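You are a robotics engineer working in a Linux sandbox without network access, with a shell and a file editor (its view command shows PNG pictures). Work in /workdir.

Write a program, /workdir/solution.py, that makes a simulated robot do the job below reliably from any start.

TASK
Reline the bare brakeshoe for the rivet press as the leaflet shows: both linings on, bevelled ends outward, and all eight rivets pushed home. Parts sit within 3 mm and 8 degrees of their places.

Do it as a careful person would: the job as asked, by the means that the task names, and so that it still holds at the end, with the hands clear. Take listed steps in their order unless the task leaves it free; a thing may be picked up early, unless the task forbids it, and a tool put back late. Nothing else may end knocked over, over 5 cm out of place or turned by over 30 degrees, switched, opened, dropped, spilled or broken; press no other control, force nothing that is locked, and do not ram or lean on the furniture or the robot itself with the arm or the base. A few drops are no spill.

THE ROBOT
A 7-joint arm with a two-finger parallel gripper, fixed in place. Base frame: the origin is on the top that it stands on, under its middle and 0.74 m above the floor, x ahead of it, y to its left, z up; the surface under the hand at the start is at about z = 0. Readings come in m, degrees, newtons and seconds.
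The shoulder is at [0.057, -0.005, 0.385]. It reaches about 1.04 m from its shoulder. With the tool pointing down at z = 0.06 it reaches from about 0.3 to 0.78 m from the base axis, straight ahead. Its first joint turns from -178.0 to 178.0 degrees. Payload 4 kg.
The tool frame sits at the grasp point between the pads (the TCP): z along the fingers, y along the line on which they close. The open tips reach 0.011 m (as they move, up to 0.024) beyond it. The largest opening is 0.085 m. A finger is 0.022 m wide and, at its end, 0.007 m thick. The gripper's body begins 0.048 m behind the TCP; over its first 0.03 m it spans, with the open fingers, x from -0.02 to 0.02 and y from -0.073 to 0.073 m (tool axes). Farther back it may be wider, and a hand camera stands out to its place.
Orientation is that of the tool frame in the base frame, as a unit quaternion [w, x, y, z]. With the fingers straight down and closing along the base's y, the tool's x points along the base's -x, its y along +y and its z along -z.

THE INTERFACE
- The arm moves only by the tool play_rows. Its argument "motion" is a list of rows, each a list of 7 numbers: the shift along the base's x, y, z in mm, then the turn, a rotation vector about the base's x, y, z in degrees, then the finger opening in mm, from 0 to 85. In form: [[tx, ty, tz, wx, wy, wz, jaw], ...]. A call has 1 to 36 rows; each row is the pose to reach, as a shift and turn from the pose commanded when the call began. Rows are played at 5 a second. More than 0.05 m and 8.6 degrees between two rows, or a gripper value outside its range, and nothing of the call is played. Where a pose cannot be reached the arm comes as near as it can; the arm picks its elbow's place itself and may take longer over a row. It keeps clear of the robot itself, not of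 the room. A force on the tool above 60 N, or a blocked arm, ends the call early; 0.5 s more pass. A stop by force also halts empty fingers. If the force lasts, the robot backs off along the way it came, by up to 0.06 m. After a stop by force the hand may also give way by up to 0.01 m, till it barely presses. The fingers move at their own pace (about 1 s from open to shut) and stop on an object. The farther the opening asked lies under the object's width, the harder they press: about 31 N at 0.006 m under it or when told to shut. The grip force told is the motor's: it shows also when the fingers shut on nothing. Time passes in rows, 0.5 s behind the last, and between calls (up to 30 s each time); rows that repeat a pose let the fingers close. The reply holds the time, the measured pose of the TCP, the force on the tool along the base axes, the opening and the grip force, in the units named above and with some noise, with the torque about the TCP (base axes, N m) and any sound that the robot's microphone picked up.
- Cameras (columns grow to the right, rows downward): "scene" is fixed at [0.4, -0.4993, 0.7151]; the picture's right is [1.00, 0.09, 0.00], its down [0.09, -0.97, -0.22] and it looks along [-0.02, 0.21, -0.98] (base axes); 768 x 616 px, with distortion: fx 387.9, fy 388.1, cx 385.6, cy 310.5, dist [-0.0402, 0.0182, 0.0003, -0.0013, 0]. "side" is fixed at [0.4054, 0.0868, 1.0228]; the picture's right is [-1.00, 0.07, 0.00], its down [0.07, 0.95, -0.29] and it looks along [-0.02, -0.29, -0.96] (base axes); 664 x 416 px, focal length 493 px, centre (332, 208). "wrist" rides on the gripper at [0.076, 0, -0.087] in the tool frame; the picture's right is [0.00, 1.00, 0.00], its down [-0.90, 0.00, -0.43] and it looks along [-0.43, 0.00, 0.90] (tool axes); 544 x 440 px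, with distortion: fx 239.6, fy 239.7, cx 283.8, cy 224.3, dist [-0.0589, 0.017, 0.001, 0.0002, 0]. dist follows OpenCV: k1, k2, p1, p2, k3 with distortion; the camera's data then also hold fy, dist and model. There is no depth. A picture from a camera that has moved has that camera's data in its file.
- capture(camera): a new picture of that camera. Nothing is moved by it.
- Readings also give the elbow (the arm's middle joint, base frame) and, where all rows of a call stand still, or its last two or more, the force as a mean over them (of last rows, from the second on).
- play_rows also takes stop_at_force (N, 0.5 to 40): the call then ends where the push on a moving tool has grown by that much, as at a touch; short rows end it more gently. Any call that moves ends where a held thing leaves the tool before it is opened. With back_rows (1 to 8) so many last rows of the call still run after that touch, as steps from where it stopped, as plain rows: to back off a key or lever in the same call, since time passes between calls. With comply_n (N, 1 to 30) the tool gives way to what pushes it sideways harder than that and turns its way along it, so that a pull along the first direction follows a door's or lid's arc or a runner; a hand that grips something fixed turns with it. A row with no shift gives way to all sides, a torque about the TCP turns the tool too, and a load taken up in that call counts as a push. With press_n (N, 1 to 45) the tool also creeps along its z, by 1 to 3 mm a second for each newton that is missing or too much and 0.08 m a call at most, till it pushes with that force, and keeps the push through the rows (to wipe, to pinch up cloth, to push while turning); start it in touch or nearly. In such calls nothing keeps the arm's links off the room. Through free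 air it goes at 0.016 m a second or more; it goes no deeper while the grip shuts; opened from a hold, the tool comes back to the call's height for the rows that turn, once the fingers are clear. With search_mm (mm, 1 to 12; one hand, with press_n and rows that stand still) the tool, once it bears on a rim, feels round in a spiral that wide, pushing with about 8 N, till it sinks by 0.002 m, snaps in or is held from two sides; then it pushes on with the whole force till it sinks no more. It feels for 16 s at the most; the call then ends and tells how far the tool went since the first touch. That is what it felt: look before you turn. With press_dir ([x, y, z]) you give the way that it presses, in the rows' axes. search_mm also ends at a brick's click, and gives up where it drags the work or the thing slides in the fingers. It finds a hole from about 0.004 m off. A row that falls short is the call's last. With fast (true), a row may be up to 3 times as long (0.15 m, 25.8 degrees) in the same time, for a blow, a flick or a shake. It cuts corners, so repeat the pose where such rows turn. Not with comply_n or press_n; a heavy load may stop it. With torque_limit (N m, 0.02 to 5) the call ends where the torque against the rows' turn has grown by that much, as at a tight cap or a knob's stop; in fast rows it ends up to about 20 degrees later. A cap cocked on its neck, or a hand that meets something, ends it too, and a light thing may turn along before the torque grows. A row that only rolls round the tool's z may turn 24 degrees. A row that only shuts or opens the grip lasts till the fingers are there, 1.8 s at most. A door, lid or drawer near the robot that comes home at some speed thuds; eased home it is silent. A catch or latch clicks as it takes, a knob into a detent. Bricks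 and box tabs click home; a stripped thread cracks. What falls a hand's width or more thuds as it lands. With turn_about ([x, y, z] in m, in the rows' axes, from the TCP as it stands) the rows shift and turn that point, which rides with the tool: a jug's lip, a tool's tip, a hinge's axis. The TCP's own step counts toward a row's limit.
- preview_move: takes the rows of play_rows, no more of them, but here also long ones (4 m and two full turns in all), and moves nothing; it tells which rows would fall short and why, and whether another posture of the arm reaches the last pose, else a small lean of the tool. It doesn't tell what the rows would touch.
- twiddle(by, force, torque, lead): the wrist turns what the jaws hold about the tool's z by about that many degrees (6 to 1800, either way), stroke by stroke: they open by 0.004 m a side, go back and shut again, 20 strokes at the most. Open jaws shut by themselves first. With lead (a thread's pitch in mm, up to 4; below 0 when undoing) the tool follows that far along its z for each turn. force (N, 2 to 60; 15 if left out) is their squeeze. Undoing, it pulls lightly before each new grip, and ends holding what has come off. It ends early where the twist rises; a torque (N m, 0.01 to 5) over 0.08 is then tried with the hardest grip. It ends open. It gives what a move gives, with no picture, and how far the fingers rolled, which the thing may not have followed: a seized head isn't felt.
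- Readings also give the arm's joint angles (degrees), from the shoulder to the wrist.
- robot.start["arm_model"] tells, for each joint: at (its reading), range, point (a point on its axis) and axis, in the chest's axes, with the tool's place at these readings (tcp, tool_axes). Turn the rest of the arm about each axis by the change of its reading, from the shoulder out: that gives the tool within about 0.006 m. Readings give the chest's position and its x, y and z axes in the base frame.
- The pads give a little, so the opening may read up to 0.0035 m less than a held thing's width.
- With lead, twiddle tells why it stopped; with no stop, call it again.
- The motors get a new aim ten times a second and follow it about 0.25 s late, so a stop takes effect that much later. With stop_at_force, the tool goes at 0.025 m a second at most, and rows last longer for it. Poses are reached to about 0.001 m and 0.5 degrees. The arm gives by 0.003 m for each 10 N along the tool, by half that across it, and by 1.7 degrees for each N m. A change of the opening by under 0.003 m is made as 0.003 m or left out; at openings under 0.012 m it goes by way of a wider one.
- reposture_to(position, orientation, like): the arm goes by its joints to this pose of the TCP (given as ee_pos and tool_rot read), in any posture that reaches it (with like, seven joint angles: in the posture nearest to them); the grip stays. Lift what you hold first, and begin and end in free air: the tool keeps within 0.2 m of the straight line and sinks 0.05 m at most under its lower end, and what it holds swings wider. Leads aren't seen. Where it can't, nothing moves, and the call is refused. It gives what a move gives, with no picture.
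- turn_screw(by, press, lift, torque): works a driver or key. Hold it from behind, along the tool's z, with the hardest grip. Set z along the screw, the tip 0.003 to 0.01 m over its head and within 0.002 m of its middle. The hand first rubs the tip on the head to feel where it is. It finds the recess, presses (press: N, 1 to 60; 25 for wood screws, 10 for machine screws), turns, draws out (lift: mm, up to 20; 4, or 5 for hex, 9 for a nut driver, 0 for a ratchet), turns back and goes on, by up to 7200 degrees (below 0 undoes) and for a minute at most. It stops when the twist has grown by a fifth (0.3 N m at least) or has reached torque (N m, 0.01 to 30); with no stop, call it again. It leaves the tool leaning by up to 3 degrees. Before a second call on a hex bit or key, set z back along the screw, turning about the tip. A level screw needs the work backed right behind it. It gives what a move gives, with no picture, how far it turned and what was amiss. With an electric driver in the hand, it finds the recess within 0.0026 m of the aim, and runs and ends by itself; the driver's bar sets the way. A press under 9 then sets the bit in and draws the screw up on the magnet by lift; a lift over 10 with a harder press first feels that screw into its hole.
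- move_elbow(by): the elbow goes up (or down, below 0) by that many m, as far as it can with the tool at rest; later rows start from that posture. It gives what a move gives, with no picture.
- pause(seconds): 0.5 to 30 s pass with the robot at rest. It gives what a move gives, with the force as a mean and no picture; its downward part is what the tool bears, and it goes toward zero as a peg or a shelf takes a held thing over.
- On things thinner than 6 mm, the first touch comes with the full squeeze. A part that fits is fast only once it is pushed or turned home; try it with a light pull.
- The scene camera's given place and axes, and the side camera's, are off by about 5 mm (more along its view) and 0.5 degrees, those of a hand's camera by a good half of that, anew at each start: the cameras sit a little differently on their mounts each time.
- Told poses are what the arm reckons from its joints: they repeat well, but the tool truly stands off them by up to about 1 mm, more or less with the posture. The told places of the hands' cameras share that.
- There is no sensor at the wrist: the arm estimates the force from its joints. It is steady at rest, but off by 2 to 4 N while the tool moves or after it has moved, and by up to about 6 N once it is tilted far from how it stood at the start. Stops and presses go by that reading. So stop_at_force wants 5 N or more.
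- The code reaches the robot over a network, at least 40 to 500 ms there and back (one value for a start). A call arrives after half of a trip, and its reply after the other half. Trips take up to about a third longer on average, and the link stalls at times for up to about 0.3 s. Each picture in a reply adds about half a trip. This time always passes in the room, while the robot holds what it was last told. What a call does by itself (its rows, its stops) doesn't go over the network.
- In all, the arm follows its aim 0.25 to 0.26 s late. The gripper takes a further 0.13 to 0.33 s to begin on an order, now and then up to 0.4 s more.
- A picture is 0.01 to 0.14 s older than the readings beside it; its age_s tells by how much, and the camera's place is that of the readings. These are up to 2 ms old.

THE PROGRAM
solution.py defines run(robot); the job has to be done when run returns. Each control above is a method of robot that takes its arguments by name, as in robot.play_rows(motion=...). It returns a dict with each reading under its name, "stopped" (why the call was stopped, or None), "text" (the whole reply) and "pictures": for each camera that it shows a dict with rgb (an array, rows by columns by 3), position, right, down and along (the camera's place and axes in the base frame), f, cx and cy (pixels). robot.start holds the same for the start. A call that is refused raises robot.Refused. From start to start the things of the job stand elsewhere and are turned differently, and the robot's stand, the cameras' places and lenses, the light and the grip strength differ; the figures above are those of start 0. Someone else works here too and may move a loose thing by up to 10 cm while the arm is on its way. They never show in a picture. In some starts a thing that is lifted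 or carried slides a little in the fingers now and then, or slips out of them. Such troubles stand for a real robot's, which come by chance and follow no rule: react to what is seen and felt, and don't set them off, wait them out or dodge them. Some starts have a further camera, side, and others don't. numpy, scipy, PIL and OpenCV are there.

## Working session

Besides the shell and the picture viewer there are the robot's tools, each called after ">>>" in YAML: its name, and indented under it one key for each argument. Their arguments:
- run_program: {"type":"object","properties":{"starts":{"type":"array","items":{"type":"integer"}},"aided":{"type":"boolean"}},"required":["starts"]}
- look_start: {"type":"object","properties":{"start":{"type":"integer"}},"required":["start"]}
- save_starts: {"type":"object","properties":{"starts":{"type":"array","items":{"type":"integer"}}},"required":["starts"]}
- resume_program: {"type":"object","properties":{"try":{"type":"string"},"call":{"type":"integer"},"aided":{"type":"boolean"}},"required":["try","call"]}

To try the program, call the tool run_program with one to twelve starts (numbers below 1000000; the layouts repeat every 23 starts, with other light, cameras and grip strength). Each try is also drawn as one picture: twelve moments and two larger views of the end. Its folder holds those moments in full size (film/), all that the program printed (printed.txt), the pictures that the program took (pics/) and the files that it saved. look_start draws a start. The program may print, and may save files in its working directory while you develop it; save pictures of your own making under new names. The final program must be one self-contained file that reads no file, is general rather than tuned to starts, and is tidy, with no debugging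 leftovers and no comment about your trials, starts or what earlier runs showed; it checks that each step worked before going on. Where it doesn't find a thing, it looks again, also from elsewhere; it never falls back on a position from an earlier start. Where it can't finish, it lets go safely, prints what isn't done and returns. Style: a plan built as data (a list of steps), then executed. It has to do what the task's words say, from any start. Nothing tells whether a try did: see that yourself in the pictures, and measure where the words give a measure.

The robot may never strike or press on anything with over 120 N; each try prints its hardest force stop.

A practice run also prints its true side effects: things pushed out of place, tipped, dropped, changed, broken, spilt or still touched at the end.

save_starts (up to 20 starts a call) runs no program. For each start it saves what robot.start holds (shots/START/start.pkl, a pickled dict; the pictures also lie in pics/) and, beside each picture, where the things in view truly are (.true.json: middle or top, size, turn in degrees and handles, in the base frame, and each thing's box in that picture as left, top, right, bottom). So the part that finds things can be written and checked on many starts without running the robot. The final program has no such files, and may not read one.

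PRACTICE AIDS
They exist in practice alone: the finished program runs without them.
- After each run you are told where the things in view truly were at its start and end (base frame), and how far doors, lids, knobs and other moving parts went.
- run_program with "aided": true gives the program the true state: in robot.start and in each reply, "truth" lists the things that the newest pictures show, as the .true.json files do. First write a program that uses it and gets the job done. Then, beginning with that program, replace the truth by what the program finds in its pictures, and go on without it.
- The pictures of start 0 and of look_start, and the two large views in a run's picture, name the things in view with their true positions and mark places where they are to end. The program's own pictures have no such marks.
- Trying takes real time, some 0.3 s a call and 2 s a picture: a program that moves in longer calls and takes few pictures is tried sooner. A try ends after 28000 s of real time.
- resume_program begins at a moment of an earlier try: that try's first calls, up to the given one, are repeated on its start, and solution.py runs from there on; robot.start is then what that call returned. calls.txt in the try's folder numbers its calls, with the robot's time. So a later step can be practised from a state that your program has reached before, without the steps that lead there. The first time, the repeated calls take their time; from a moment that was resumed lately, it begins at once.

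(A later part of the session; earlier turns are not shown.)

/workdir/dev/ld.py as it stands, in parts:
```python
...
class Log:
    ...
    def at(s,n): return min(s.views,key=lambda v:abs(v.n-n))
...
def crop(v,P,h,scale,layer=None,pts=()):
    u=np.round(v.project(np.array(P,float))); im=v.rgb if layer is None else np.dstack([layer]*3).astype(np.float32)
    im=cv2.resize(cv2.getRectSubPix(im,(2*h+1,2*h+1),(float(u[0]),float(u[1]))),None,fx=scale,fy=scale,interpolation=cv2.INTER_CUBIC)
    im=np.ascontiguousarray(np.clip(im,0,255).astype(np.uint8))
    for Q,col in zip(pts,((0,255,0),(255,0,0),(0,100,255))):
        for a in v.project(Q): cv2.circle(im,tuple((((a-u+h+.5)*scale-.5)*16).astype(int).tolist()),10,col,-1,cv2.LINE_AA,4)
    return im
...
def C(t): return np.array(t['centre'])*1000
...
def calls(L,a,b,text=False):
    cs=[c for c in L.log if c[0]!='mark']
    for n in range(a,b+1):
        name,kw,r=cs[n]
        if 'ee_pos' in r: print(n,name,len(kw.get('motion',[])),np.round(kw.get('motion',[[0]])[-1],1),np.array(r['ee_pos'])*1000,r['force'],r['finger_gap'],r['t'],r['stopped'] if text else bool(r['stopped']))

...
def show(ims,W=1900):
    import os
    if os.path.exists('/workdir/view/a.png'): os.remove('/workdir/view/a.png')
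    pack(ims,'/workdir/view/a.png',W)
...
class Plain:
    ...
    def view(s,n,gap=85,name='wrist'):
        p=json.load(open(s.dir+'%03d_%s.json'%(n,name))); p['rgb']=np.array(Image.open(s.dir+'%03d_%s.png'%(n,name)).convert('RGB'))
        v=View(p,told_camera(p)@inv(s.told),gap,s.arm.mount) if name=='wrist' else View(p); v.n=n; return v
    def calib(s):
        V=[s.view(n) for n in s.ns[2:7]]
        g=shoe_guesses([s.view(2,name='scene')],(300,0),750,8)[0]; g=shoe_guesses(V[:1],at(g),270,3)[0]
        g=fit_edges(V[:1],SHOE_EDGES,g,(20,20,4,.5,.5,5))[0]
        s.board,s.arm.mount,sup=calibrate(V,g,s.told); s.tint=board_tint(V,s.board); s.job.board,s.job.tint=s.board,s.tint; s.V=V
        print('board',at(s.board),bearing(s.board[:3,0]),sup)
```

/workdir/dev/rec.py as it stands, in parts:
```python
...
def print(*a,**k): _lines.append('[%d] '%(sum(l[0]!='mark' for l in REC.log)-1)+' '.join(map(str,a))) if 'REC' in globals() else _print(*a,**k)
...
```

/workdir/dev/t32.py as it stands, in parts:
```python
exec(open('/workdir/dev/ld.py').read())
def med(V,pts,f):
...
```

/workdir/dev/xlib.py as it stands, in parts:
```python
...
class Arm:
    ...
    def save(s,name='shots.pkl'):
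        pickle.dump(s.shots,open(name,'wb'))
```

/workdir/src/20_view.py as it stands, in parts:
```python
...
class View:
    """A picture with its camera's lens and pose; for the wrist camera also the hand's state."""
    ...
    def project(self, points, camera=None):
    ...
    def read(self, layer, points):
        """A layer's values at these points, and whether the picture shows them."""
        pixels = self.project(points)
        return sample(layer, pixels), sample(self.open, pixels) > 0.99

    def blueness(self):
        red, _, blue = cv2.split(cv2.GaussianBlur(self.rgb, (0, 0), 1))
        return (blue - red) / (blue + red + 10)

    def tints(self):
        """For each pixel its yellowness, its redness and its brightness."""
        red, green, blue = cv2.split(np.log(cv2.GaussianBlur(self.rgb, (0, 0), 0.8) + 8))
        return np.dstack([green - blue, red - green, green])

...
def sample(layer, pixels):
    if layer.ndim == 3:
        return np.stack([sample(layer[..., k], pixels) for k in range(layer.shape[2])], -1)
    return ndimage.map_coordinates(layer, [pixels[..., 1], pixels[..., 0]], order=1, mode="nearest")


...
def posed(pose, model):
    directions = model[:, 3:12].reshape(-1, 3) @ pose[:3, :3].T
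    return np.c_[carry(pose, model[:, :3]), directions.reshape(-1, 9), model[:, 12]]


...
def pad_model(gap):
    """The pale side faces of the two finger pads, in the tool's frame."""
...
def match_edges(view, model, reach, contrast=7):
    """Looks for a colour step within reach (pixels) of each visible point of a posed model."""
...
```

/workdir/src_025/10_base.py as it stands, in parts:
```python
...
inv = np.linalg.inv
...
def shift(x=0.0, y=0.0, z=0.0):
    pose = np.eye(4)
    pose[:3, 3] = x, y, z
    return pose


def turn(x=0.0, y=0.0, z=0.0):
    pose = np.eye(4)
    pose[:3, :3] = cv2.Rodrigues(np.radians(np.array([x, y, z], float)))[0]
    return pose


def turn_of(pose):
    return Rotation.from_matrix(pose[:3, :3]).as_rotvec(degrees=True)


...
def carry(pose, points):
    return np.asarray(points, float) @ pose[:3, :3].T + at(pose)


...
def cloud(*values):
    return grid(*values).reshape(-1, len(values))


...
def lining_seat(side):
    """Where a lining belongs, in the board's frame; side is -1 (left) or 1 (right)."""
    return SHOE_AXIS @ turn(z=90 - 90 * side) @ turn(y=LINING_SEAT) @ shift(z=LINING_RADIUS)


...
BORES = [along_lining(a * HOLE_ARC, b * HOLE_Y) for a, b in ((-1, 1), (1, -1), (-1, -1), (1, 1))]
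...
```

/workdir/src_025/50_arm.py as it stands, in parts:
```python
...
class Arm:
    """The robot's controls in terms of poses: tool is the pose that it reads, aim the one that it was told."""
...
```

View /workdir/runs/026_start108/film.png

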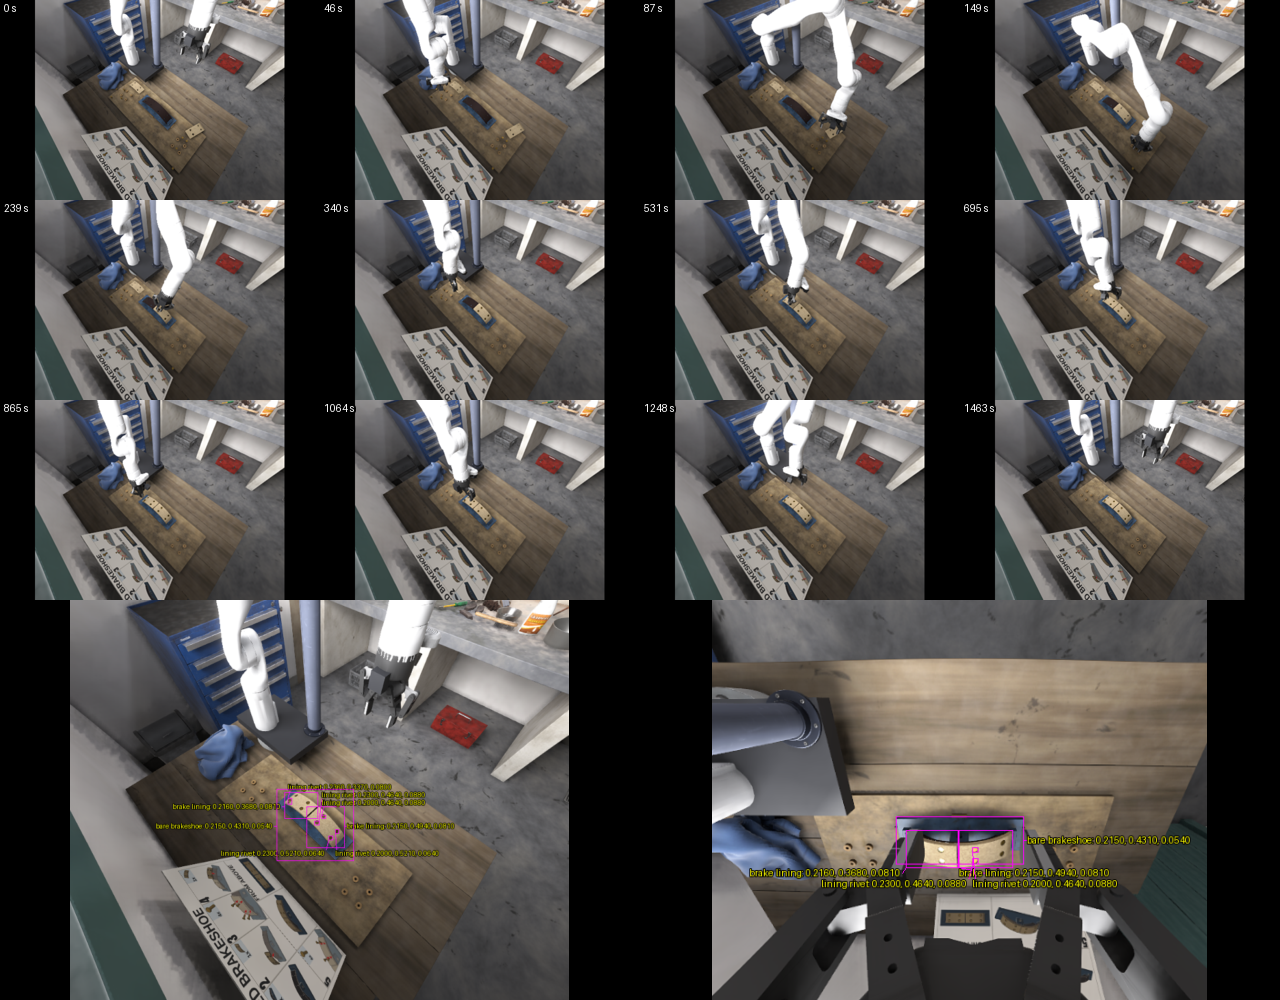

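```bash
cd /workdir && awk '$1>=330 && $1<=420 {printf "%s:%s:%s ", $1,$2,substr($4,1,4)}' runs/026_start108/calls.txt
```

```text
330:648.2:play 331:648.8:capt 332:650.9:prev 333:652.8:move 334:653.4:prev 335:659.9:play 336:660.4:capt 337:662.2:play 338:665.0:play 339:667.2:play 340:670.7:play 341:671.2:prev 342:674.8:play 343:675.4:capt 344:677.1:play 345:679.9:play 346:681.8:play 347:683.6:play 348:684.3:prev 349:686.9:play 350:691.0:play 351:692.8:play 352:695.4:play 353:695.8:capt 354:696.9:prev 355:697.4:prev 356:702.5:play 357:703.0:capt 358:704.8:play 359:707.6:play 360:709.6:play 361:713.2:play 362:718.3:move 363:718.8:prev 364:724.8:play 365:725.2:capt 366:726.1:prev 367:729.1:play 368:729.8:capt 369:731.4:play 370:733.6:play 371:735.1:play 372:736.9:play 373:737.4:capt 374:739.1:play 375:741.3:play 376:742.7:play 377:744.2:play 378:744.6:capt 379:746.4:play 380:748.7:play 381:750.1:play 382:751.9:play 383:752.4:capt 384:754.1:play 385:756.6:play 386:758.2:play 387:759.6:play 388:760.1:capt 389:761.8:play 390:764.5:play 391:766.1:play 392:767.5:play 393:768.1:capt 394:769.8:play 395:772.4:play 396:774.5:play 397:776.2:play 398:776.8:prev 399:779.8:play 400:783.2:play 401:785.1:play 402:788.8:play 403:790.6:play 404:794.5:play 405:796.3:play 406:798.9:play 407:799.4:capt 408:801.5:play 409:802.0:prev 410:806.8:play 411:807.2:capt 412:809.1:move 413:811.5:play 414:812.9:move 415:820.1:repo 416:822.3:play 417:822.7:capt 418:823.4:prev 419:826.8:play 420:827.3:capt 
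```

```bash
cd /workdir && cat > dev/t33.py <<'EOF'
exec(open('/workdir/dev/ld.py').read())
P=Plain(26,108); P.calib()
m=P.board@lining_seat(1)@BORES[3]
ims=[]
for n in (368,373,378,383,388,393,407,411,417,420)+tuple(P.ns[P.ns.index(420)+1:][:5]):
    v=P.view(n); ims.append(crop(v,at(m@shift(z=12 if n<400 else 0)),60 if n<410 else 40,3 if n<410 else 4.5))
    print(n,at(inv(m)@v.tool),turn_of(inv(m)@v.tool))
show(ims)
EOF
OMP_NUM_THREADS=1 python dev/t33.py
```

```text
board [215.25 428.16  -0.1 ] -90.09565415110785 0.9166666666666666Traceback (most recent call last):
  File "/workdir/dev/t33.py", line 5, in <module>
    for n in (368,373,378,383,388,393,407,411,417,420)+tuple(P.ns[P.ns.index(420)+1:][:5]):
                                                                  ~~~~~~~~~~^^^^^
ValueError: 420 is not in list
```

View /workdir/view/a.png

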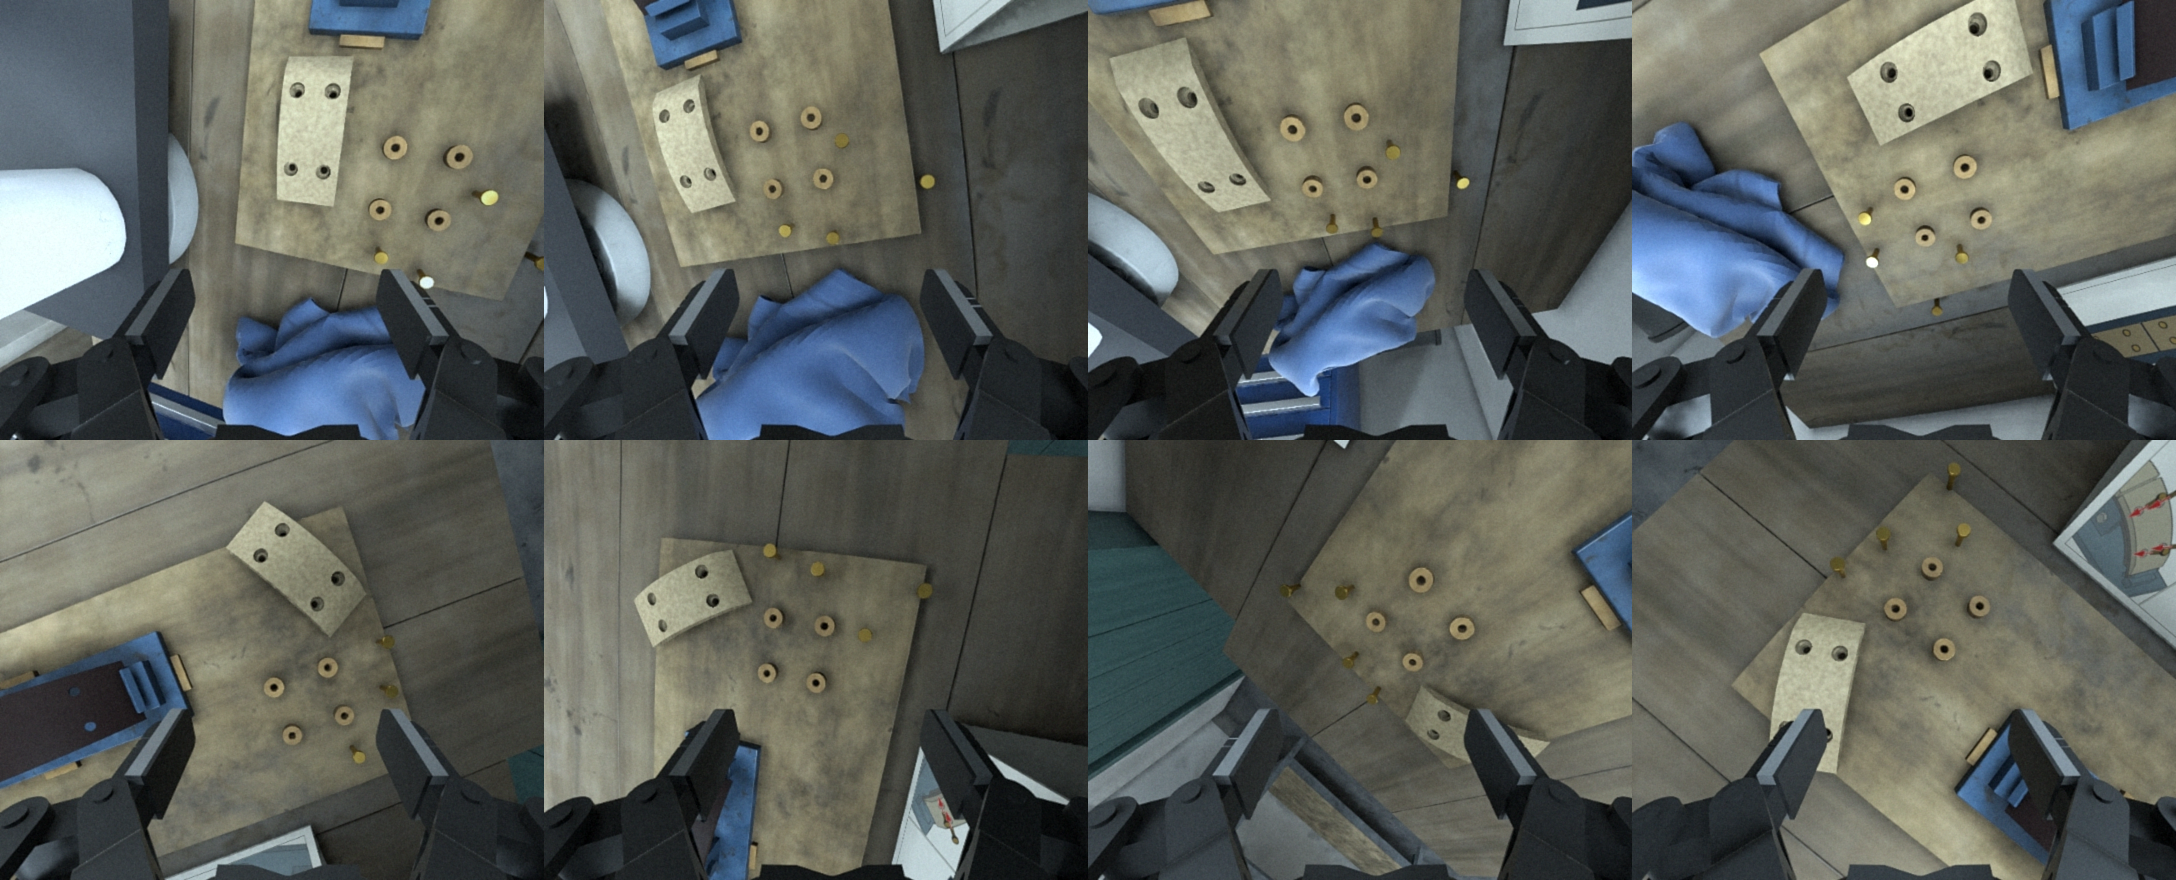

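```bash
cd /workdir && cat >> dev/ld.py <<'EOF'
    def call(s,n,gap=85):
        caps=[int(l.split()[0]) for l in open(s.dir+'../calls.txt') if 'capture' in l]
        allp=sorted(int(f.split('/')[-1].split('_')[0]) for f in glob.glob(s.dir+'*.png')); allp=[a for a in allp if a>0]
        return s.view(allp[caps.index(n)],gap)
EOF
cat > dev/t33.py <<'EOF'
exec(open('/workdir/dev/ld.py').read())
P=Plain(26,108); P.calib()
m=P.board@lining_seat(1)@BORES[3]
ims=[]
for n in (365,368,373,378,383,388,393,407,411,417,420):
    v=P.call(n); ims.append(crop(v,at(m@shift(z=22 if n<400 else 0)),75 if n<410 else 45,3 if n<410 else 5))
    print(n,at(inv(m)@v.tool),turn_of(inv(m)@v.tool))
show(ims)
EOF
OMP_NUM_THREADS=1 python dev/t33.py
```

```text
board [215.25 428.16  -0.1 ] -90.09565415110785 0.9166666666666666
365 [-1.44  1.97 55.85] [ 17.18 163.27  -2.31]
368 [-12.83   7.    51.24] [ 28.88 138.36 -11.3 ]
373 [-16.44   1.88  50.98] [ -0.57 140.59  -2.51]
378 [-17.01   1.76  50.63] [ -1.23 140.56  -2.66]
383 [-15.54   9.33  51.05] [ 28.94 138.55 -12.67]
388 [-15.54   9.35  51.35] [ 28.56 138.64 -12.59]
393 [-15.77   9.92  49.91] [ 28.79 138.15 -12.95]
407 [-3.26  3.03 51.22] [ 32.69 156.8   -5.8 ]
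411 [ -22.98 -115.22   83.76] [ 64.55 135.73  17.27]
417 [-16.3   12.51  74.07] [107.93 111.62  38.16]
420 [-35.22  19.73  61.78] [ 26.8  128.26  22.66]
```

View /workdir/view/a.png

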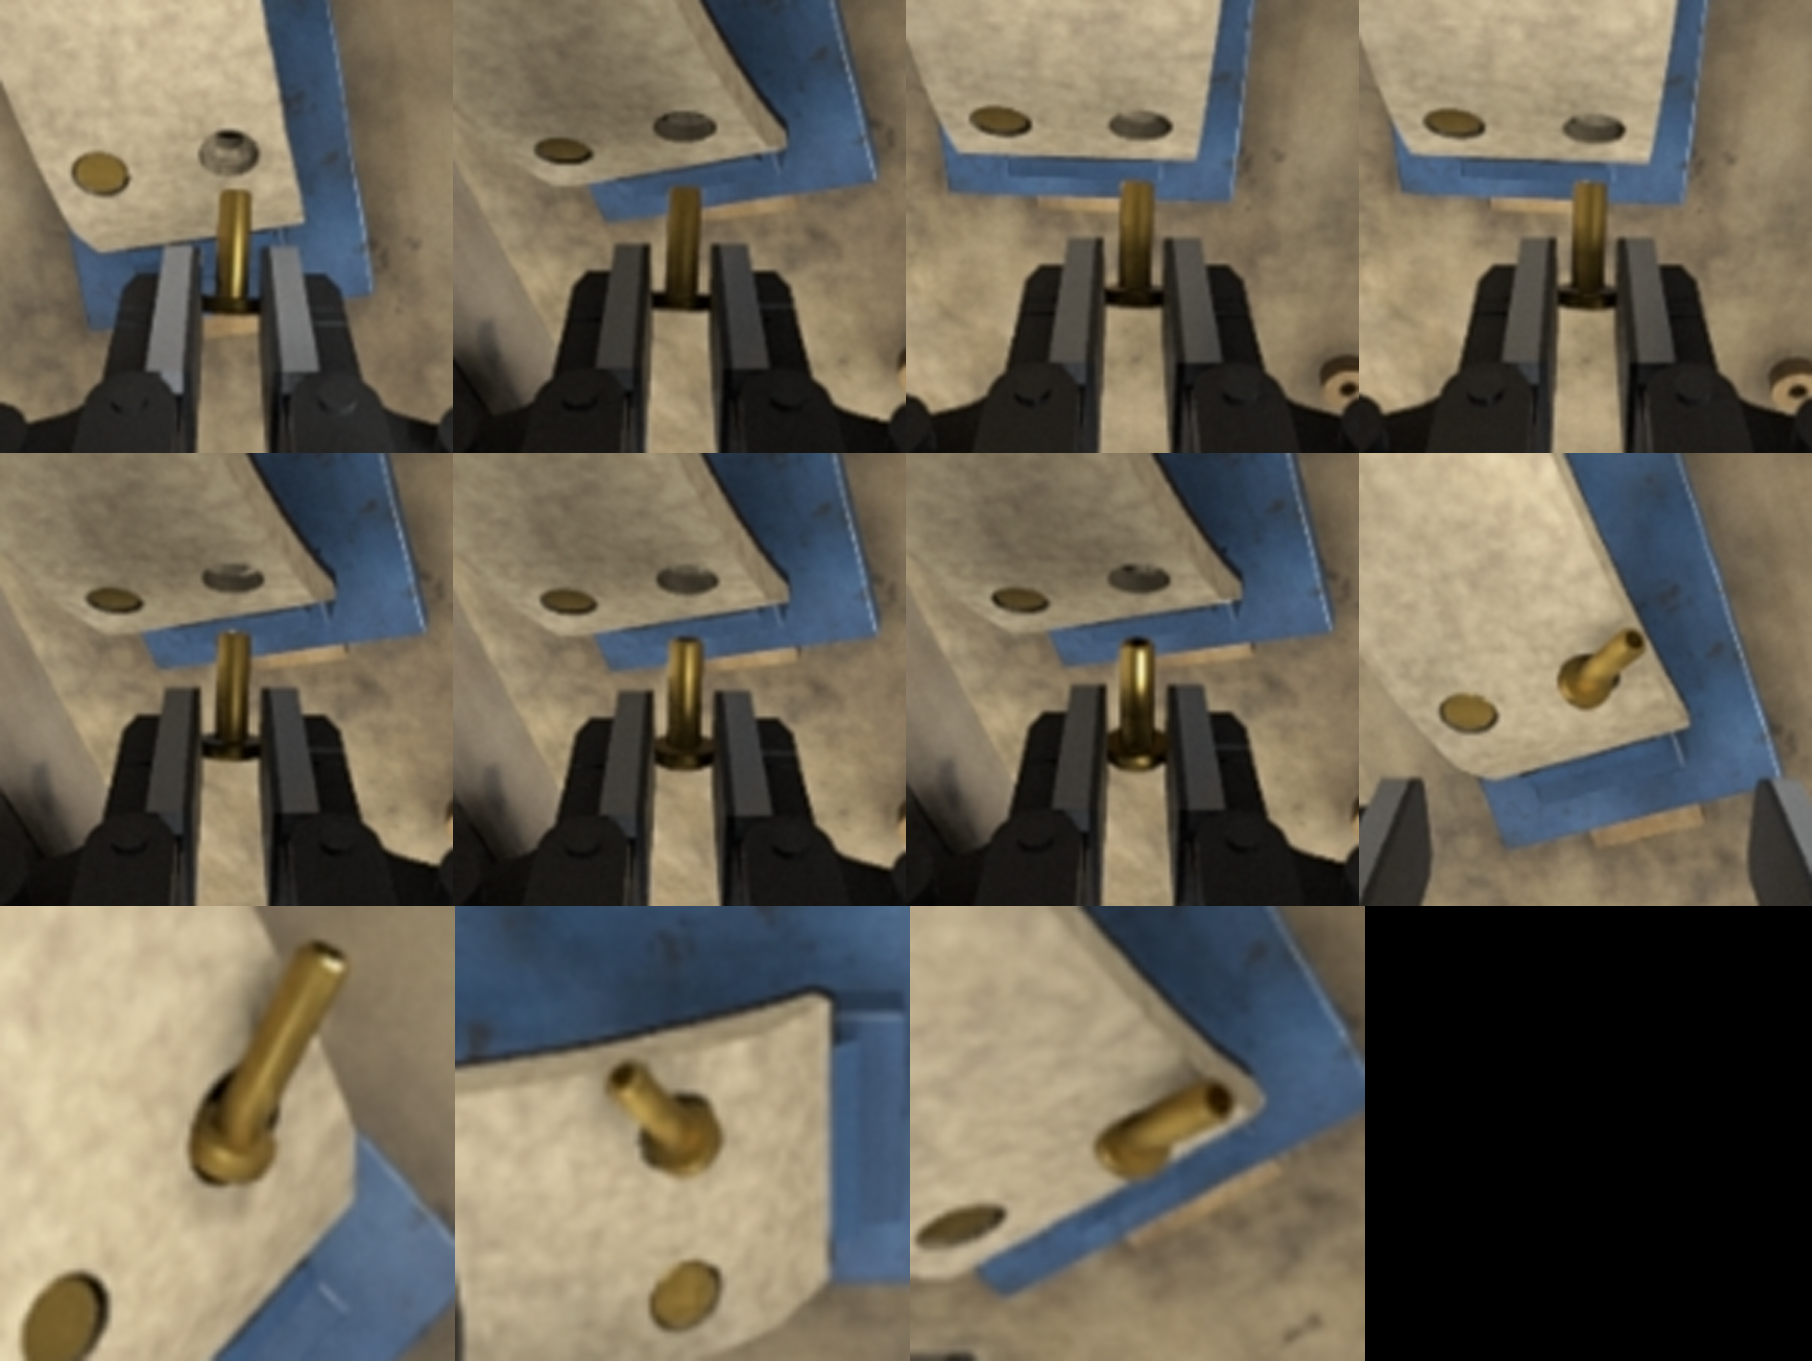

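>>> save_starts:
  starts: [5000,5001,5002,5003,5004,5005,5006,5007,5008,5009,5010,5011,5012,5013,5014,5015,5016,5017,5018,5019]

```text
shots/5000: start.pkl, pics/000_scene.true.json, pics/000_wrist.true.json, pics/000_side.true.json
shots/5001: start.pkl, pics/000_scene.true.json, pics/000_wrist.true.json, pics/000_side.true.json
shots/5002: start.pkl, pics/000_scene.true.json, pics/000_wrist.true.json, pics/000_side.true.json
shots/5003: start.pkl, pics/000_scene.true.json, pics/000_wrist.true.json, pics/000_side.true.json
shots/5004: start.pkl, pics/000_scene.true.json, pics/000_wrist.true.json, pics/000_side.true.json
shots/5005: start.pkl, pics/000_scene.true.json, pics/000_wrist.true.json, pics/000_side.true.json
shots/5006: start.pkl, pics/000_scene.true.json, pics/000_wrist.true.json, pics/000_side.true.json
shots/5007: start.pkl, pics/000_scene.true.json, pics/000_wrist.true.json, pics/000_side.true.json
shots/5008: start.pkl, pics/000_scene.true.json, pics/000_wrist.true.json, pics/000_side.true.json
shots/5009: start.pkl, pics/000_scene.true.json, pics/000_wrist.true.json, pics/000_side.true.json
shots/5010: start.pkl, pics/000_scene.true.json, pics/000_wrist.true.json, pics/000_side.true.json
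shots/5011: start.pkl, pics/000_scene.true.json, pics/000_wrist.true.json, pics/000_side.true.json
shots/5012: start.pkl, pics/000_scene.true.json, pics/000_wrist.true.json, pics/000_side.true.json
shots/5013: start.pkl, pics/000_scene.true.json, pics/000_wrist.true.json, pics/000_side.true.json
shots/5014: start.pkl, pics/000_scene.true.json, pics/000_wrist.true.json, pics/000_side.true.json
shots/5015: start.pkl, pics/000_scene.true.json, pics/000_wrist.true.json, pics/000_side.true.json
shots/5016: start.pkl, pics/000_scene.true.json, pics/000_wrist.true.json, pics/000_side.true.json
shots/5017: start.pkl, pics/000_scene.true.json, pics/000_wrist.true.json, pics/000_side.true.json
shots/5018: start.pkl, pics/000_scene.true.json, pics/000_wrist.true.json, pics/000_side.true.json
shots/5019: start.pkl, pics/000_scene.true.json, pics/000_wrist.true.json, pics/000_side.true.json
```

>>> save_starts:
  starts: [5020,5021,5022,5023,5024,5025,5026,5027,5028,5029,5030,5031,5032,5033,5034,5035,5036,5037,5038,5039]

```text
shots/5020: start.pkl, pics/000_scene.true.json, pics/000_wrist.true.json, pics/000_side.true.json
shots/5021: start.pkl, pics/000_scene.true.json, pics/000_wrist.true.json, pics/000_side.true.json
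shots/5022: start.pkl, pics/000_scene.true.json, pics/000_wrist.true.json, pics/000_side.true.json
shots/5023: start.pkl, pics/000_scene.true.json, pics/000_wrist.true.json, pics/000_side.true.json
shots/5024: start.pkl, pics/000_scene.true.json, pics/000_wrist.true.json, pics/000_side.true.json
shots/5025: start.pkl, pics/000_scene.true.json, pics/000_wrist.true.json, pics/000_side.true.json
shots/5026: start.pkl, pics/000_scene.true.json, pics/000_wrist.true.json, pics/000_side.true.json
shots/5027: start.pkl, pics/000_scene.true.json, pics/000_wrist.true.json, pics/000_side.true.json
shots/5028: start.pkl, pics/000_scene.true.json, pics/000_wrist.true.json, pics/000_side.true.json
shots/5029: start.pkl, pics/000_scene.true.json, pics/000_wrist.true.json, pics/000_side.true.json
shots/5030: start.pkl, pics/000_scene.true.json, pics/000_wrist.true.json, pics/000_side.true.json
shots/5031: start.pkl, pics/000_scene.true.json, pics/000_wrist.true.json, pics/000_side.true.json
shots/5032: start.pkl, pics/000_scene.true.json, pics/000_wrist.true.json, pics/000_side.true.json
shots/5033: start.pkl, pics/000_scene.true.json, pics/000_wrist.true.json, pics/000_side.true.json
shots/5034: start.pkl, pics/000_scene.true.json, pics/000_wrist.true.json, pics/000_side.true.json
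shots/5035: start.pkl, pics/000_scene.true.json, pics/000_wrist.true.json, pics/000_side.true.json
shots/5036: start.pkl, pics/000_scene.true.json, pics/000_wrist.true.json, pics/000_side.true.json
shots/5037: start.pkl, pics/000_scene.true.json, pics/000_wrist.true.json, pics/000_side.true.json
shots/5038: start.pkl, pics/000_scene.true.json, pics/000_wrist.true.json, pics/000_side.true.json
shots/5039: start.pkl, pics/000_scene.true.json, pics/000_wrist.true.json, pics/000_side.true.json
```

>>> save_starts:
  starts: [5040,5041,5042,5043,5044,5045,5046,5047,5048,5049,5050,5051,5052,5053,5054,5055,5056,5057,5058,5059]

```text
shots/5040: start.pkl, pics/000_scene.true.json, pics/000_wrist.true.json, pics/000_side.true.json
shots/5041: start.pkl, pics/000_scene.true.json, pics/000_wrist.true.json, pics/000_side.true.json
shots/5042: start.pkl, pics/000_scene.true.json, pics/000_wrist.true.json, pics/000_side.true.json
shots/5043: start.pkl, pics/000_scene.true.json, pics/000_wrist.true.json, pics/000_side.true.json
shots/5044: start.pkl, pics/000_scene.true.json, pics/000_wrist.true.json, pics/000_side.true.json
shots/5045: start.pkl, pics/000_scene.true.json, pics/000_wrist.true.json, pics/000_side.true.json
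shots/5046: start.pkl, pics/000_scene.true.json, pics/000_wrist.true.json, pics/000_side.true.json
shots/5047: start.pkl, pics/000_scene.true.json, pics/000_wrist.true.json, pics/000_side.true.json
shots/5048: start.pkl, pics/000_scene.true.json, pics/000_wrist.true.json, pics/000_side.true.json
shots/5049: start.pkl, pics/000_scene.true.json, pics/000_wrist.true.json, pics/000_side.true.json
shots/5050: start.pkl, pics/000_scene.true.json, pics/000_wrist.true.json, pics/000_side.true.json
shots/5051: start.pkl, pics/000_scene.true.json, pics/000_wrist.true.json, pics/000_side.true.json
shots/5052: start.pkl, pics/000_scene.true.json, pics/000_wrist.true.json, pics/000_side.true.json
shots/5053: start.pkl, pics/000_scene.true.json, pics/000_wrist.true.json, pics/000_side.true.json
shots/5054: start.pkl, pics/000_scene.true.json, pics/000_wrist.true.json, pics/000_side.true.json
shots/5055: start.pkl, pics/000_scene.true.json, pics/000_wrist.true.json, pics/000_side.true.json
shots/5056: start.pkl, pics/000_scene.true.json, pics/000_wrist.true.json, pics/000_side.true.json
shots/5057: start.pkl, pics/000_scene.true.json, pics/000_wrist.true.json, pics/000_side.true.json
shots/5058: start.pkl, pics/000_scene.true.json, pics/000_wrist.true.json, pics/000_side.true.json
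shots/5059: start.pkl, pics/000_scene.true.json, pics/000_wrist.true.json, pics/000_side.true.json
```

>>> save_starts:
  starts: [5060,5061,5062,5063,5064,5065,5066,5067,5068,5069,5070,5071,5072,5073,5074,5075,5076,5077,5078,5079]

```text
shots/5060: start.pkl, pics/000_scene.true.json, pics/000_wrist.true.json, pics/000_side.true.json
shots/5061: start.pkl, pics/000_scene.true.json, pics/000_wrist.true.json, pics/000_side.true.json
shots/5062: start.pkl, pics/000_scene.true.json, pics/000_wrist.true.json, pics/000_side.true.json
shots/5063: start.pkl, pics/000_scene.true.json, pics/000_wrist.true.json, pics/000_side.true.json
shots/5064: start.pkl, pics/000_scene.true.json, pics/000_wrist.true.json, pics/000_side.true.json
shots/5065: start.pkl, pics/000_scene.true.json, pics/000_wrist.true.json, pics/000_side.true.json
shots/5066: start.pkl, pics/000_scene.true.json, pics/000_wrist.true.json, pics/000_side.true.json
shots/5067: start.pkl, pics/000_scene.true.json, pics/000_wrist.true.json, pics/000_side.true.json
shots/5068: start.pkl, pics/000_scene.true.json, pics/000_wrist.true.json, pics/000_side.true.json
shots/5069: start.pkl, pics/000_scene.true.json, pics/000_wrist.true.json, pics/000_side.true.json
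shots/5070: start.pkl, pics/000_scene.true.json, pics/000_wrist.true.json, pics/000_side.true.json
shots/5071: start.pkl, pics/000_scene.true.json, pics/000_wrist.true.json, pics/000_side.true.json
shots/5072: start.pkl, pics/000_scene.true.json, pics/000_wrist.true.json, pics/000_side.true.json
shots/5073: start.pkl, pics/000_scene.true.json, pics/000_wrist.true.json, pics/000_side.true.json
shots/5074: start.pkl, pics/000_scene.true.json, pics/000_wrist.true.json, pics/000_side.true.json
shots/5075: start.pkl, pics/000_scene.true.json, pics/000_wrist.true.json, pics/000_side.true.json
shots/5076: start.pkl, pics/000_scene.true.json, pics/000_wrist.true.json, pics/000_side.true.json
shots/5077: start.pkl, pics/000_scene.true.json, pics/000_wrist.true.json, pics/000_side.true.json
shots/5078: start.pkl, pics/000_scene.true.json, pics/000_wrist.true.json, pics/000_side.true.json
shots/5079: start.pkl, pics/000_scene.true.json, pics/000_wrist.true.json, pics/000_side.true.json
```

>>> save_starts:
  starts: [5080,5081,5082,5083,5084,5085,5086,5087,5088,5089,5090,5091,5092,5093,5094,5095,5096,5097,5098,5099]

```text
shots/5080: start.pkl, pics/000_scene.true.json, pics/000_wrist.true.json, pics/000_side.true.json
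shots/5081: start.pkl, pics/000_scene.true.json, pics/000_wrist.true.json, pics/000_side.true.json
shots/5082: start.pkl, pics/000_scene.true.json, pics/000_wrist.true.json, pics/000_side.true.json
shots/5083: start.pkl, pics/000_scene.true.json, pics/000_wrist.true.json, pics/000_side.true.json
shots/5084: start.pkl, pics/000_scene.true.json, pics/000_wrist.true.json, pics/000_side.true.json
shots/5085: start.pkl, pics/000_scene.true.json, pics/000_wrist.true.json, pics/000_side.true.json
shots/5086: start.pkl, pics/000_scene.true.json, pics/000_wrist.true.json, pics/000_side.true.json
shots/5087: start.pkl, pics/000_scene.true.json, pics/000_wrist.true.json, pics/000_side.true.json
shots/5088: start.pkl, pics/000_scene.true.json, pics/000_wrist.true.json, pics/000_side.true.json
shots/5089: start.pkl, pics/000_scene.true.json, pics/000_wrist.true.json, pics/000_side.true.json
shots/5090: start.pkl, pics/000_scene.true.json, pics/000_wrist.true.json, pics/000_side.true.json
shots/5091: start.pkl, pics/000_scene.true.json, pics/000_wrist.true.json, pics/000_side.true.json
shots/5092: start.pkl, pics/000_scene.true.json, pics/000_wrist.true.json, pics/000_side.true.json
shots/5093: start.pkl, pics/000_scene.true.json, pics/000_wrist.true.json, pics/000_side.true.json
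shots/5094: start.pkl, pics/000_scene.true.json, pics/000_wrist.true.json, pics/000_side.true.json
shots/5095: start.pkl, pics/000_scene.true.json, pics/000_wrist.true.json, pics/000_side.true.json
shots/5096: start.pkl, pics/000_scene.true.json, pics/000_wrist.true.json, pics/000_side.true.json
shots/5097: start.pkl, pics/000_scene.true.json, pics/000_wrist.true.json, pics/000_side.true.json
shots/5098: start.pkl, pics/000_scene.true.json, pics/000_wrist.true.json, pics/000_side.true.json
shots/5099: start.pkl, pics/000_scene.true.json, pics/000_wrist.true.json, pics/000_side.true.json
```

```bash
cd /workdir; ls shots | wc -l; head -c 700 shots/5000/pics/000_scene.true.json
```

```text
126
{"time_s": 0.0, "things": [{"name": "brake lining", "centre": [0.157, 0.611, 0.021], "size": [0.131, 0.056, 0.021], "yaw": -109.0, "tilt": 13, "foot_top_z": [0.0, 0.043], "box": [259, 430, 337, 476]}, {"name": "lining rivet", "centre": [0.297, 0.611, 0.024], "size": [0.012, 0.012, 0.023], "yaw": 17.0, "tilt": 0, "foot_top_z": [0.012, 0.035], "box": [264, 378, 273, 385]}, {"name": "lining rivet", "centre": [0.381, 0.697, 0.012], "size": [0.012, 0.012, 0.023], "yaw": -90.0, "tilt": 0, "foot_top_z": [0.0, 0.023], "box": [208, 361, 217, 369]}, {"name": "lining rivet", "centre": [0.316, 0.671, 0.024], "size": [0.012, 0.012, 0.023], "yaw": 19.0, "tilt": 0, "foot_top_z": [0.012, 0.035], "box": [230
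```

```bash
cd /workdir && cat >> dev/ld.py <<'EOF'
def shot(n):
    st=pickle.load(open('/workdir/shots/%d/start.pkl'%n,'rb'))
    class Rb: start=st
    A=Arm(Rb); V={k:View(p,A.tool,A.gap,A.mount) if k=='wrist' else View(p) for k,p in st['pictures'].items()}
    T=[t for f in glob.glob('/workdir/shots/%d/pics/*.true.json'%n) for t in json.load(open(f))['things']]
    s=[t for t in T if 'brakeshoe' in t['name']][0]
    return V,shift(*C(s)[:2])@turn(z=s['yaw']),T
SHOTS=sorted(int(d.split('/')[-1]) for d in glob.glob('/workdir/shots/*'))
EOF
cat > dev/t34.py <<'EOF'
exec(open('/workdir/dev/ld.py').read())
rows={k:[] for k in ('scene','side','wrist')}; W=[]
for n in SHOTS:
    V,B,T=shot(n); wood=carry(B,np.r_[cloud(np.arange(-200,200,8),np.arange(60,150,8),(12,)),cloud(np.arange(-150,150,8),np.arange(-95,-60,8),(12,))])
    for k,v in V.items():
        b=v.blueness(); x,s=v.read(b,wood); l,_=v.read(v.rgb.mean(2),wood)
        if s.sum()>100: w=np.percentile(x[s],35); rows[k].append([n,w,np.median(l[s])]+[np.percentile(b,p)-w for p in (1,2,5,10,20)])
    v=V['wrist']; pad=np.median(sample(v.tints(),v.project(carry(v.tool,cloud((11,),(-46.5,46.5),np.arange(-20,8,2))))),0)
    g=v.rgb.mean(2); hp=g-cv2.medianBlur(g,3); noise=np.std(np.clip(hp[(g>60)&(g<200)],-12,12))
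    m=match_edges(v,posed(v.tool,pad_model(v.gap)),3); prof=np.array([sample(g,m.pixels+m.across*o) for o in np.arange(-3,3.1,.5)]); d=abs(np.diff(prof,axis=0)); sharp=np.median(d.max(0)/d.sum(0))
    W.append([n,pad[0]+pad[1],pad[0]-pad[1],np.exp(pad[2])-8,noise,sharp,np.median(g),(v.rgb.max(2)>250).mean(),v.focus[0]])
np.set_printoptions(precision=3)
for k,r in rows.items():
    r=np.array(r); print(k,len(r)); print(np.percentile(r[:,1:],(0,5,50,95,100),axis=0))
W=np.array(W); np.save('/tmp/W.npy',W)
for i,nm in enumerate('warm green padbright noise sharp median sat f'.split(),1):
    o=np.argsort(W[:,i]); print(nm,'med %.3f'%np.median(W[:,i]),[(int(W[j,0]),round(float(W[j,i]),2)) for j in np.r_[o[:4],o[-4:]]])
r=np.array(rows['wrist']); o=np.argsort(r[:,2]); print('wood light',[(int(r[j,0]),int(r[j,2])) for j in np.r_[o[:5],o[-5:]]])
EOF
OMP_NUM_THREADS=1 python dev/t34.py
```

```text
numpy/_core/fromnumeric.py:3860: RuntimeWarning: Mean of empty slice.
  return _methods._mean(a, axis=axis, dtype=dtype,
numpy/_core/_methods.py:144: RuntimeWarning: invalid value encountered in divide
  ret = ret.dtype.type(ret / rcount)
Traceback (most recent call last):
  File "/workdir/dev/t34.py", line 4, in <module>
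    V,B,T=shot(n); wood=carry(B,np.r_[cloud(np.arange(-200,200,8),np.arange(60,150,8),(12,)),cloud(np.arange(-150,150,8),np.arange(-95,-60,8),(12,))])
          ~~~~^^^
  File "<string>", line 102, in shot
IndexError: list index out of range
```

```bash
cd /workdir && python - <<'EOF'
s=open('dev/ld.py').read()
s=s.replace("""    s=[t for t in T if 'brakeshoe' in t['name']][0]
""","""    s=([t for t in T if 'brakeshoe' in t['name']] or [t for m in SHOTS if m%23==n%23 for f in glob.glob('/workdir/shots/%d/pics/*.true.json'%m) for t in json.load(open(f))['things'] if 'brakeshoe' in t['name']])[0]
""")
open('dev/ld.py','w').write(s)
EOF
OMP_NUM_THREADS=1 python -W ignore dev/t34.py
```

```text
scene 126
[[ -0.301  33.761  -0.252  -0.027  -0.012  -0.002   0.022]
 [ -0.248  49.251  -0.109  -0.019  -0.002   0.017   0.035]
 [ -0.196  89.975  -0.017  -0.006   0.012   0.039   0.061]
 [ -0.132 143.736  -0.004   0.008   0.043   0.065   0.154]
 [ -0.117 155.369   0.003   0.024   0.051   0.075   0.166]]
side 126
[[ -0.256  48.981  -0.238  -0.07   -0.031  -0.009   0.006]
 [ -0.237  70.247  -0.086  -0.038  -0.018  -0.003   0.02 ]
 [ -0.19  103.994  -0.028  -0.016  -0.004   0.01    0.036]
 [ -0.135 146.68   -0.016  -0.009   0.001   0.021   0.051]
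 [ -0.099 171.064  -0.011  -0.005   0.018   0.04    0.062]]
wrist 126
[[ -0.28   63.307  -0.073  -0.057  -0.028  -0.012   0.001]
 [ -0.249  81.239  -0.061  -0.033  -0.018  -0.007   0.005]
 [ -0.197 121.669  -0.034  -0.018  -0.007   0.001   0.021]
 [ -0.132 177.554  -0.016  -0.009   0.002   0.021   0.046]
 [ -0.078 195.248  -0.012  -0.005   0.004   0.036   0.055]]
warm med 0.066 [(100, -0.12), (5021, -0.1), (5086, -0.09), (11, -0.09), (5048, 0.2), (5087, 0.2), (5012, 0.23), (5010, 0.25)]
green med -0.007 [(5087, -0.13), (5019, -0.07), (21, -0.07), (8, -0.06), (5018, 0.05), (5025, 0.05), (5021, 0.06), (100, 0.06)]
padbright med 111.315 [(5028, 35.47), (18, 41.34), (5056, 42.55), (5095, 49.29), (16, 169.56), (5094, 177.78), (5091, 179.36), (5013, 181.15)]
noise med 1.871 [(5030, 1.04), (5068, 1.19), (21, 1.22), (5021, 1.24), (19, 2.59), (5037, 2.6), (5079, 2.64), (5034, 2.66)]
sharp med nan [(5053, nan), (5068, nan), (5067, nan), (5066, nan), (5010, nan), (5009, nan), (5008, nan), (5007, nan)]
median med 106.167 [(5066, 58.67), (5059, 62.33), (5020, 68.0), (5099, 73.0), (5087, 135.0), (5013, 140.67), (5016, 141.0), (5053, 149.33)]
sat med 0.002 [(0, 0.0), (5, 0.0), (14, 0.0), (13, 0.0), (5042, 0.13), (5000, 0.14), (1, 0.15), (5032, 0.19)]
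f med 239.600 [(0, 239.6), (1, 239.6), (2, 239.6), (3, 239.6), (5096, 239.6), (5097, 239.6), (5098, 239.6), (5099, 239.6)]
wood light [(5059, 63), (5066, 63), (5048, 75), (5099, 77), (5020, 79), (5071, 180), (5067, 182), (21, 183), (5013, 186), (5053, 195)]
```

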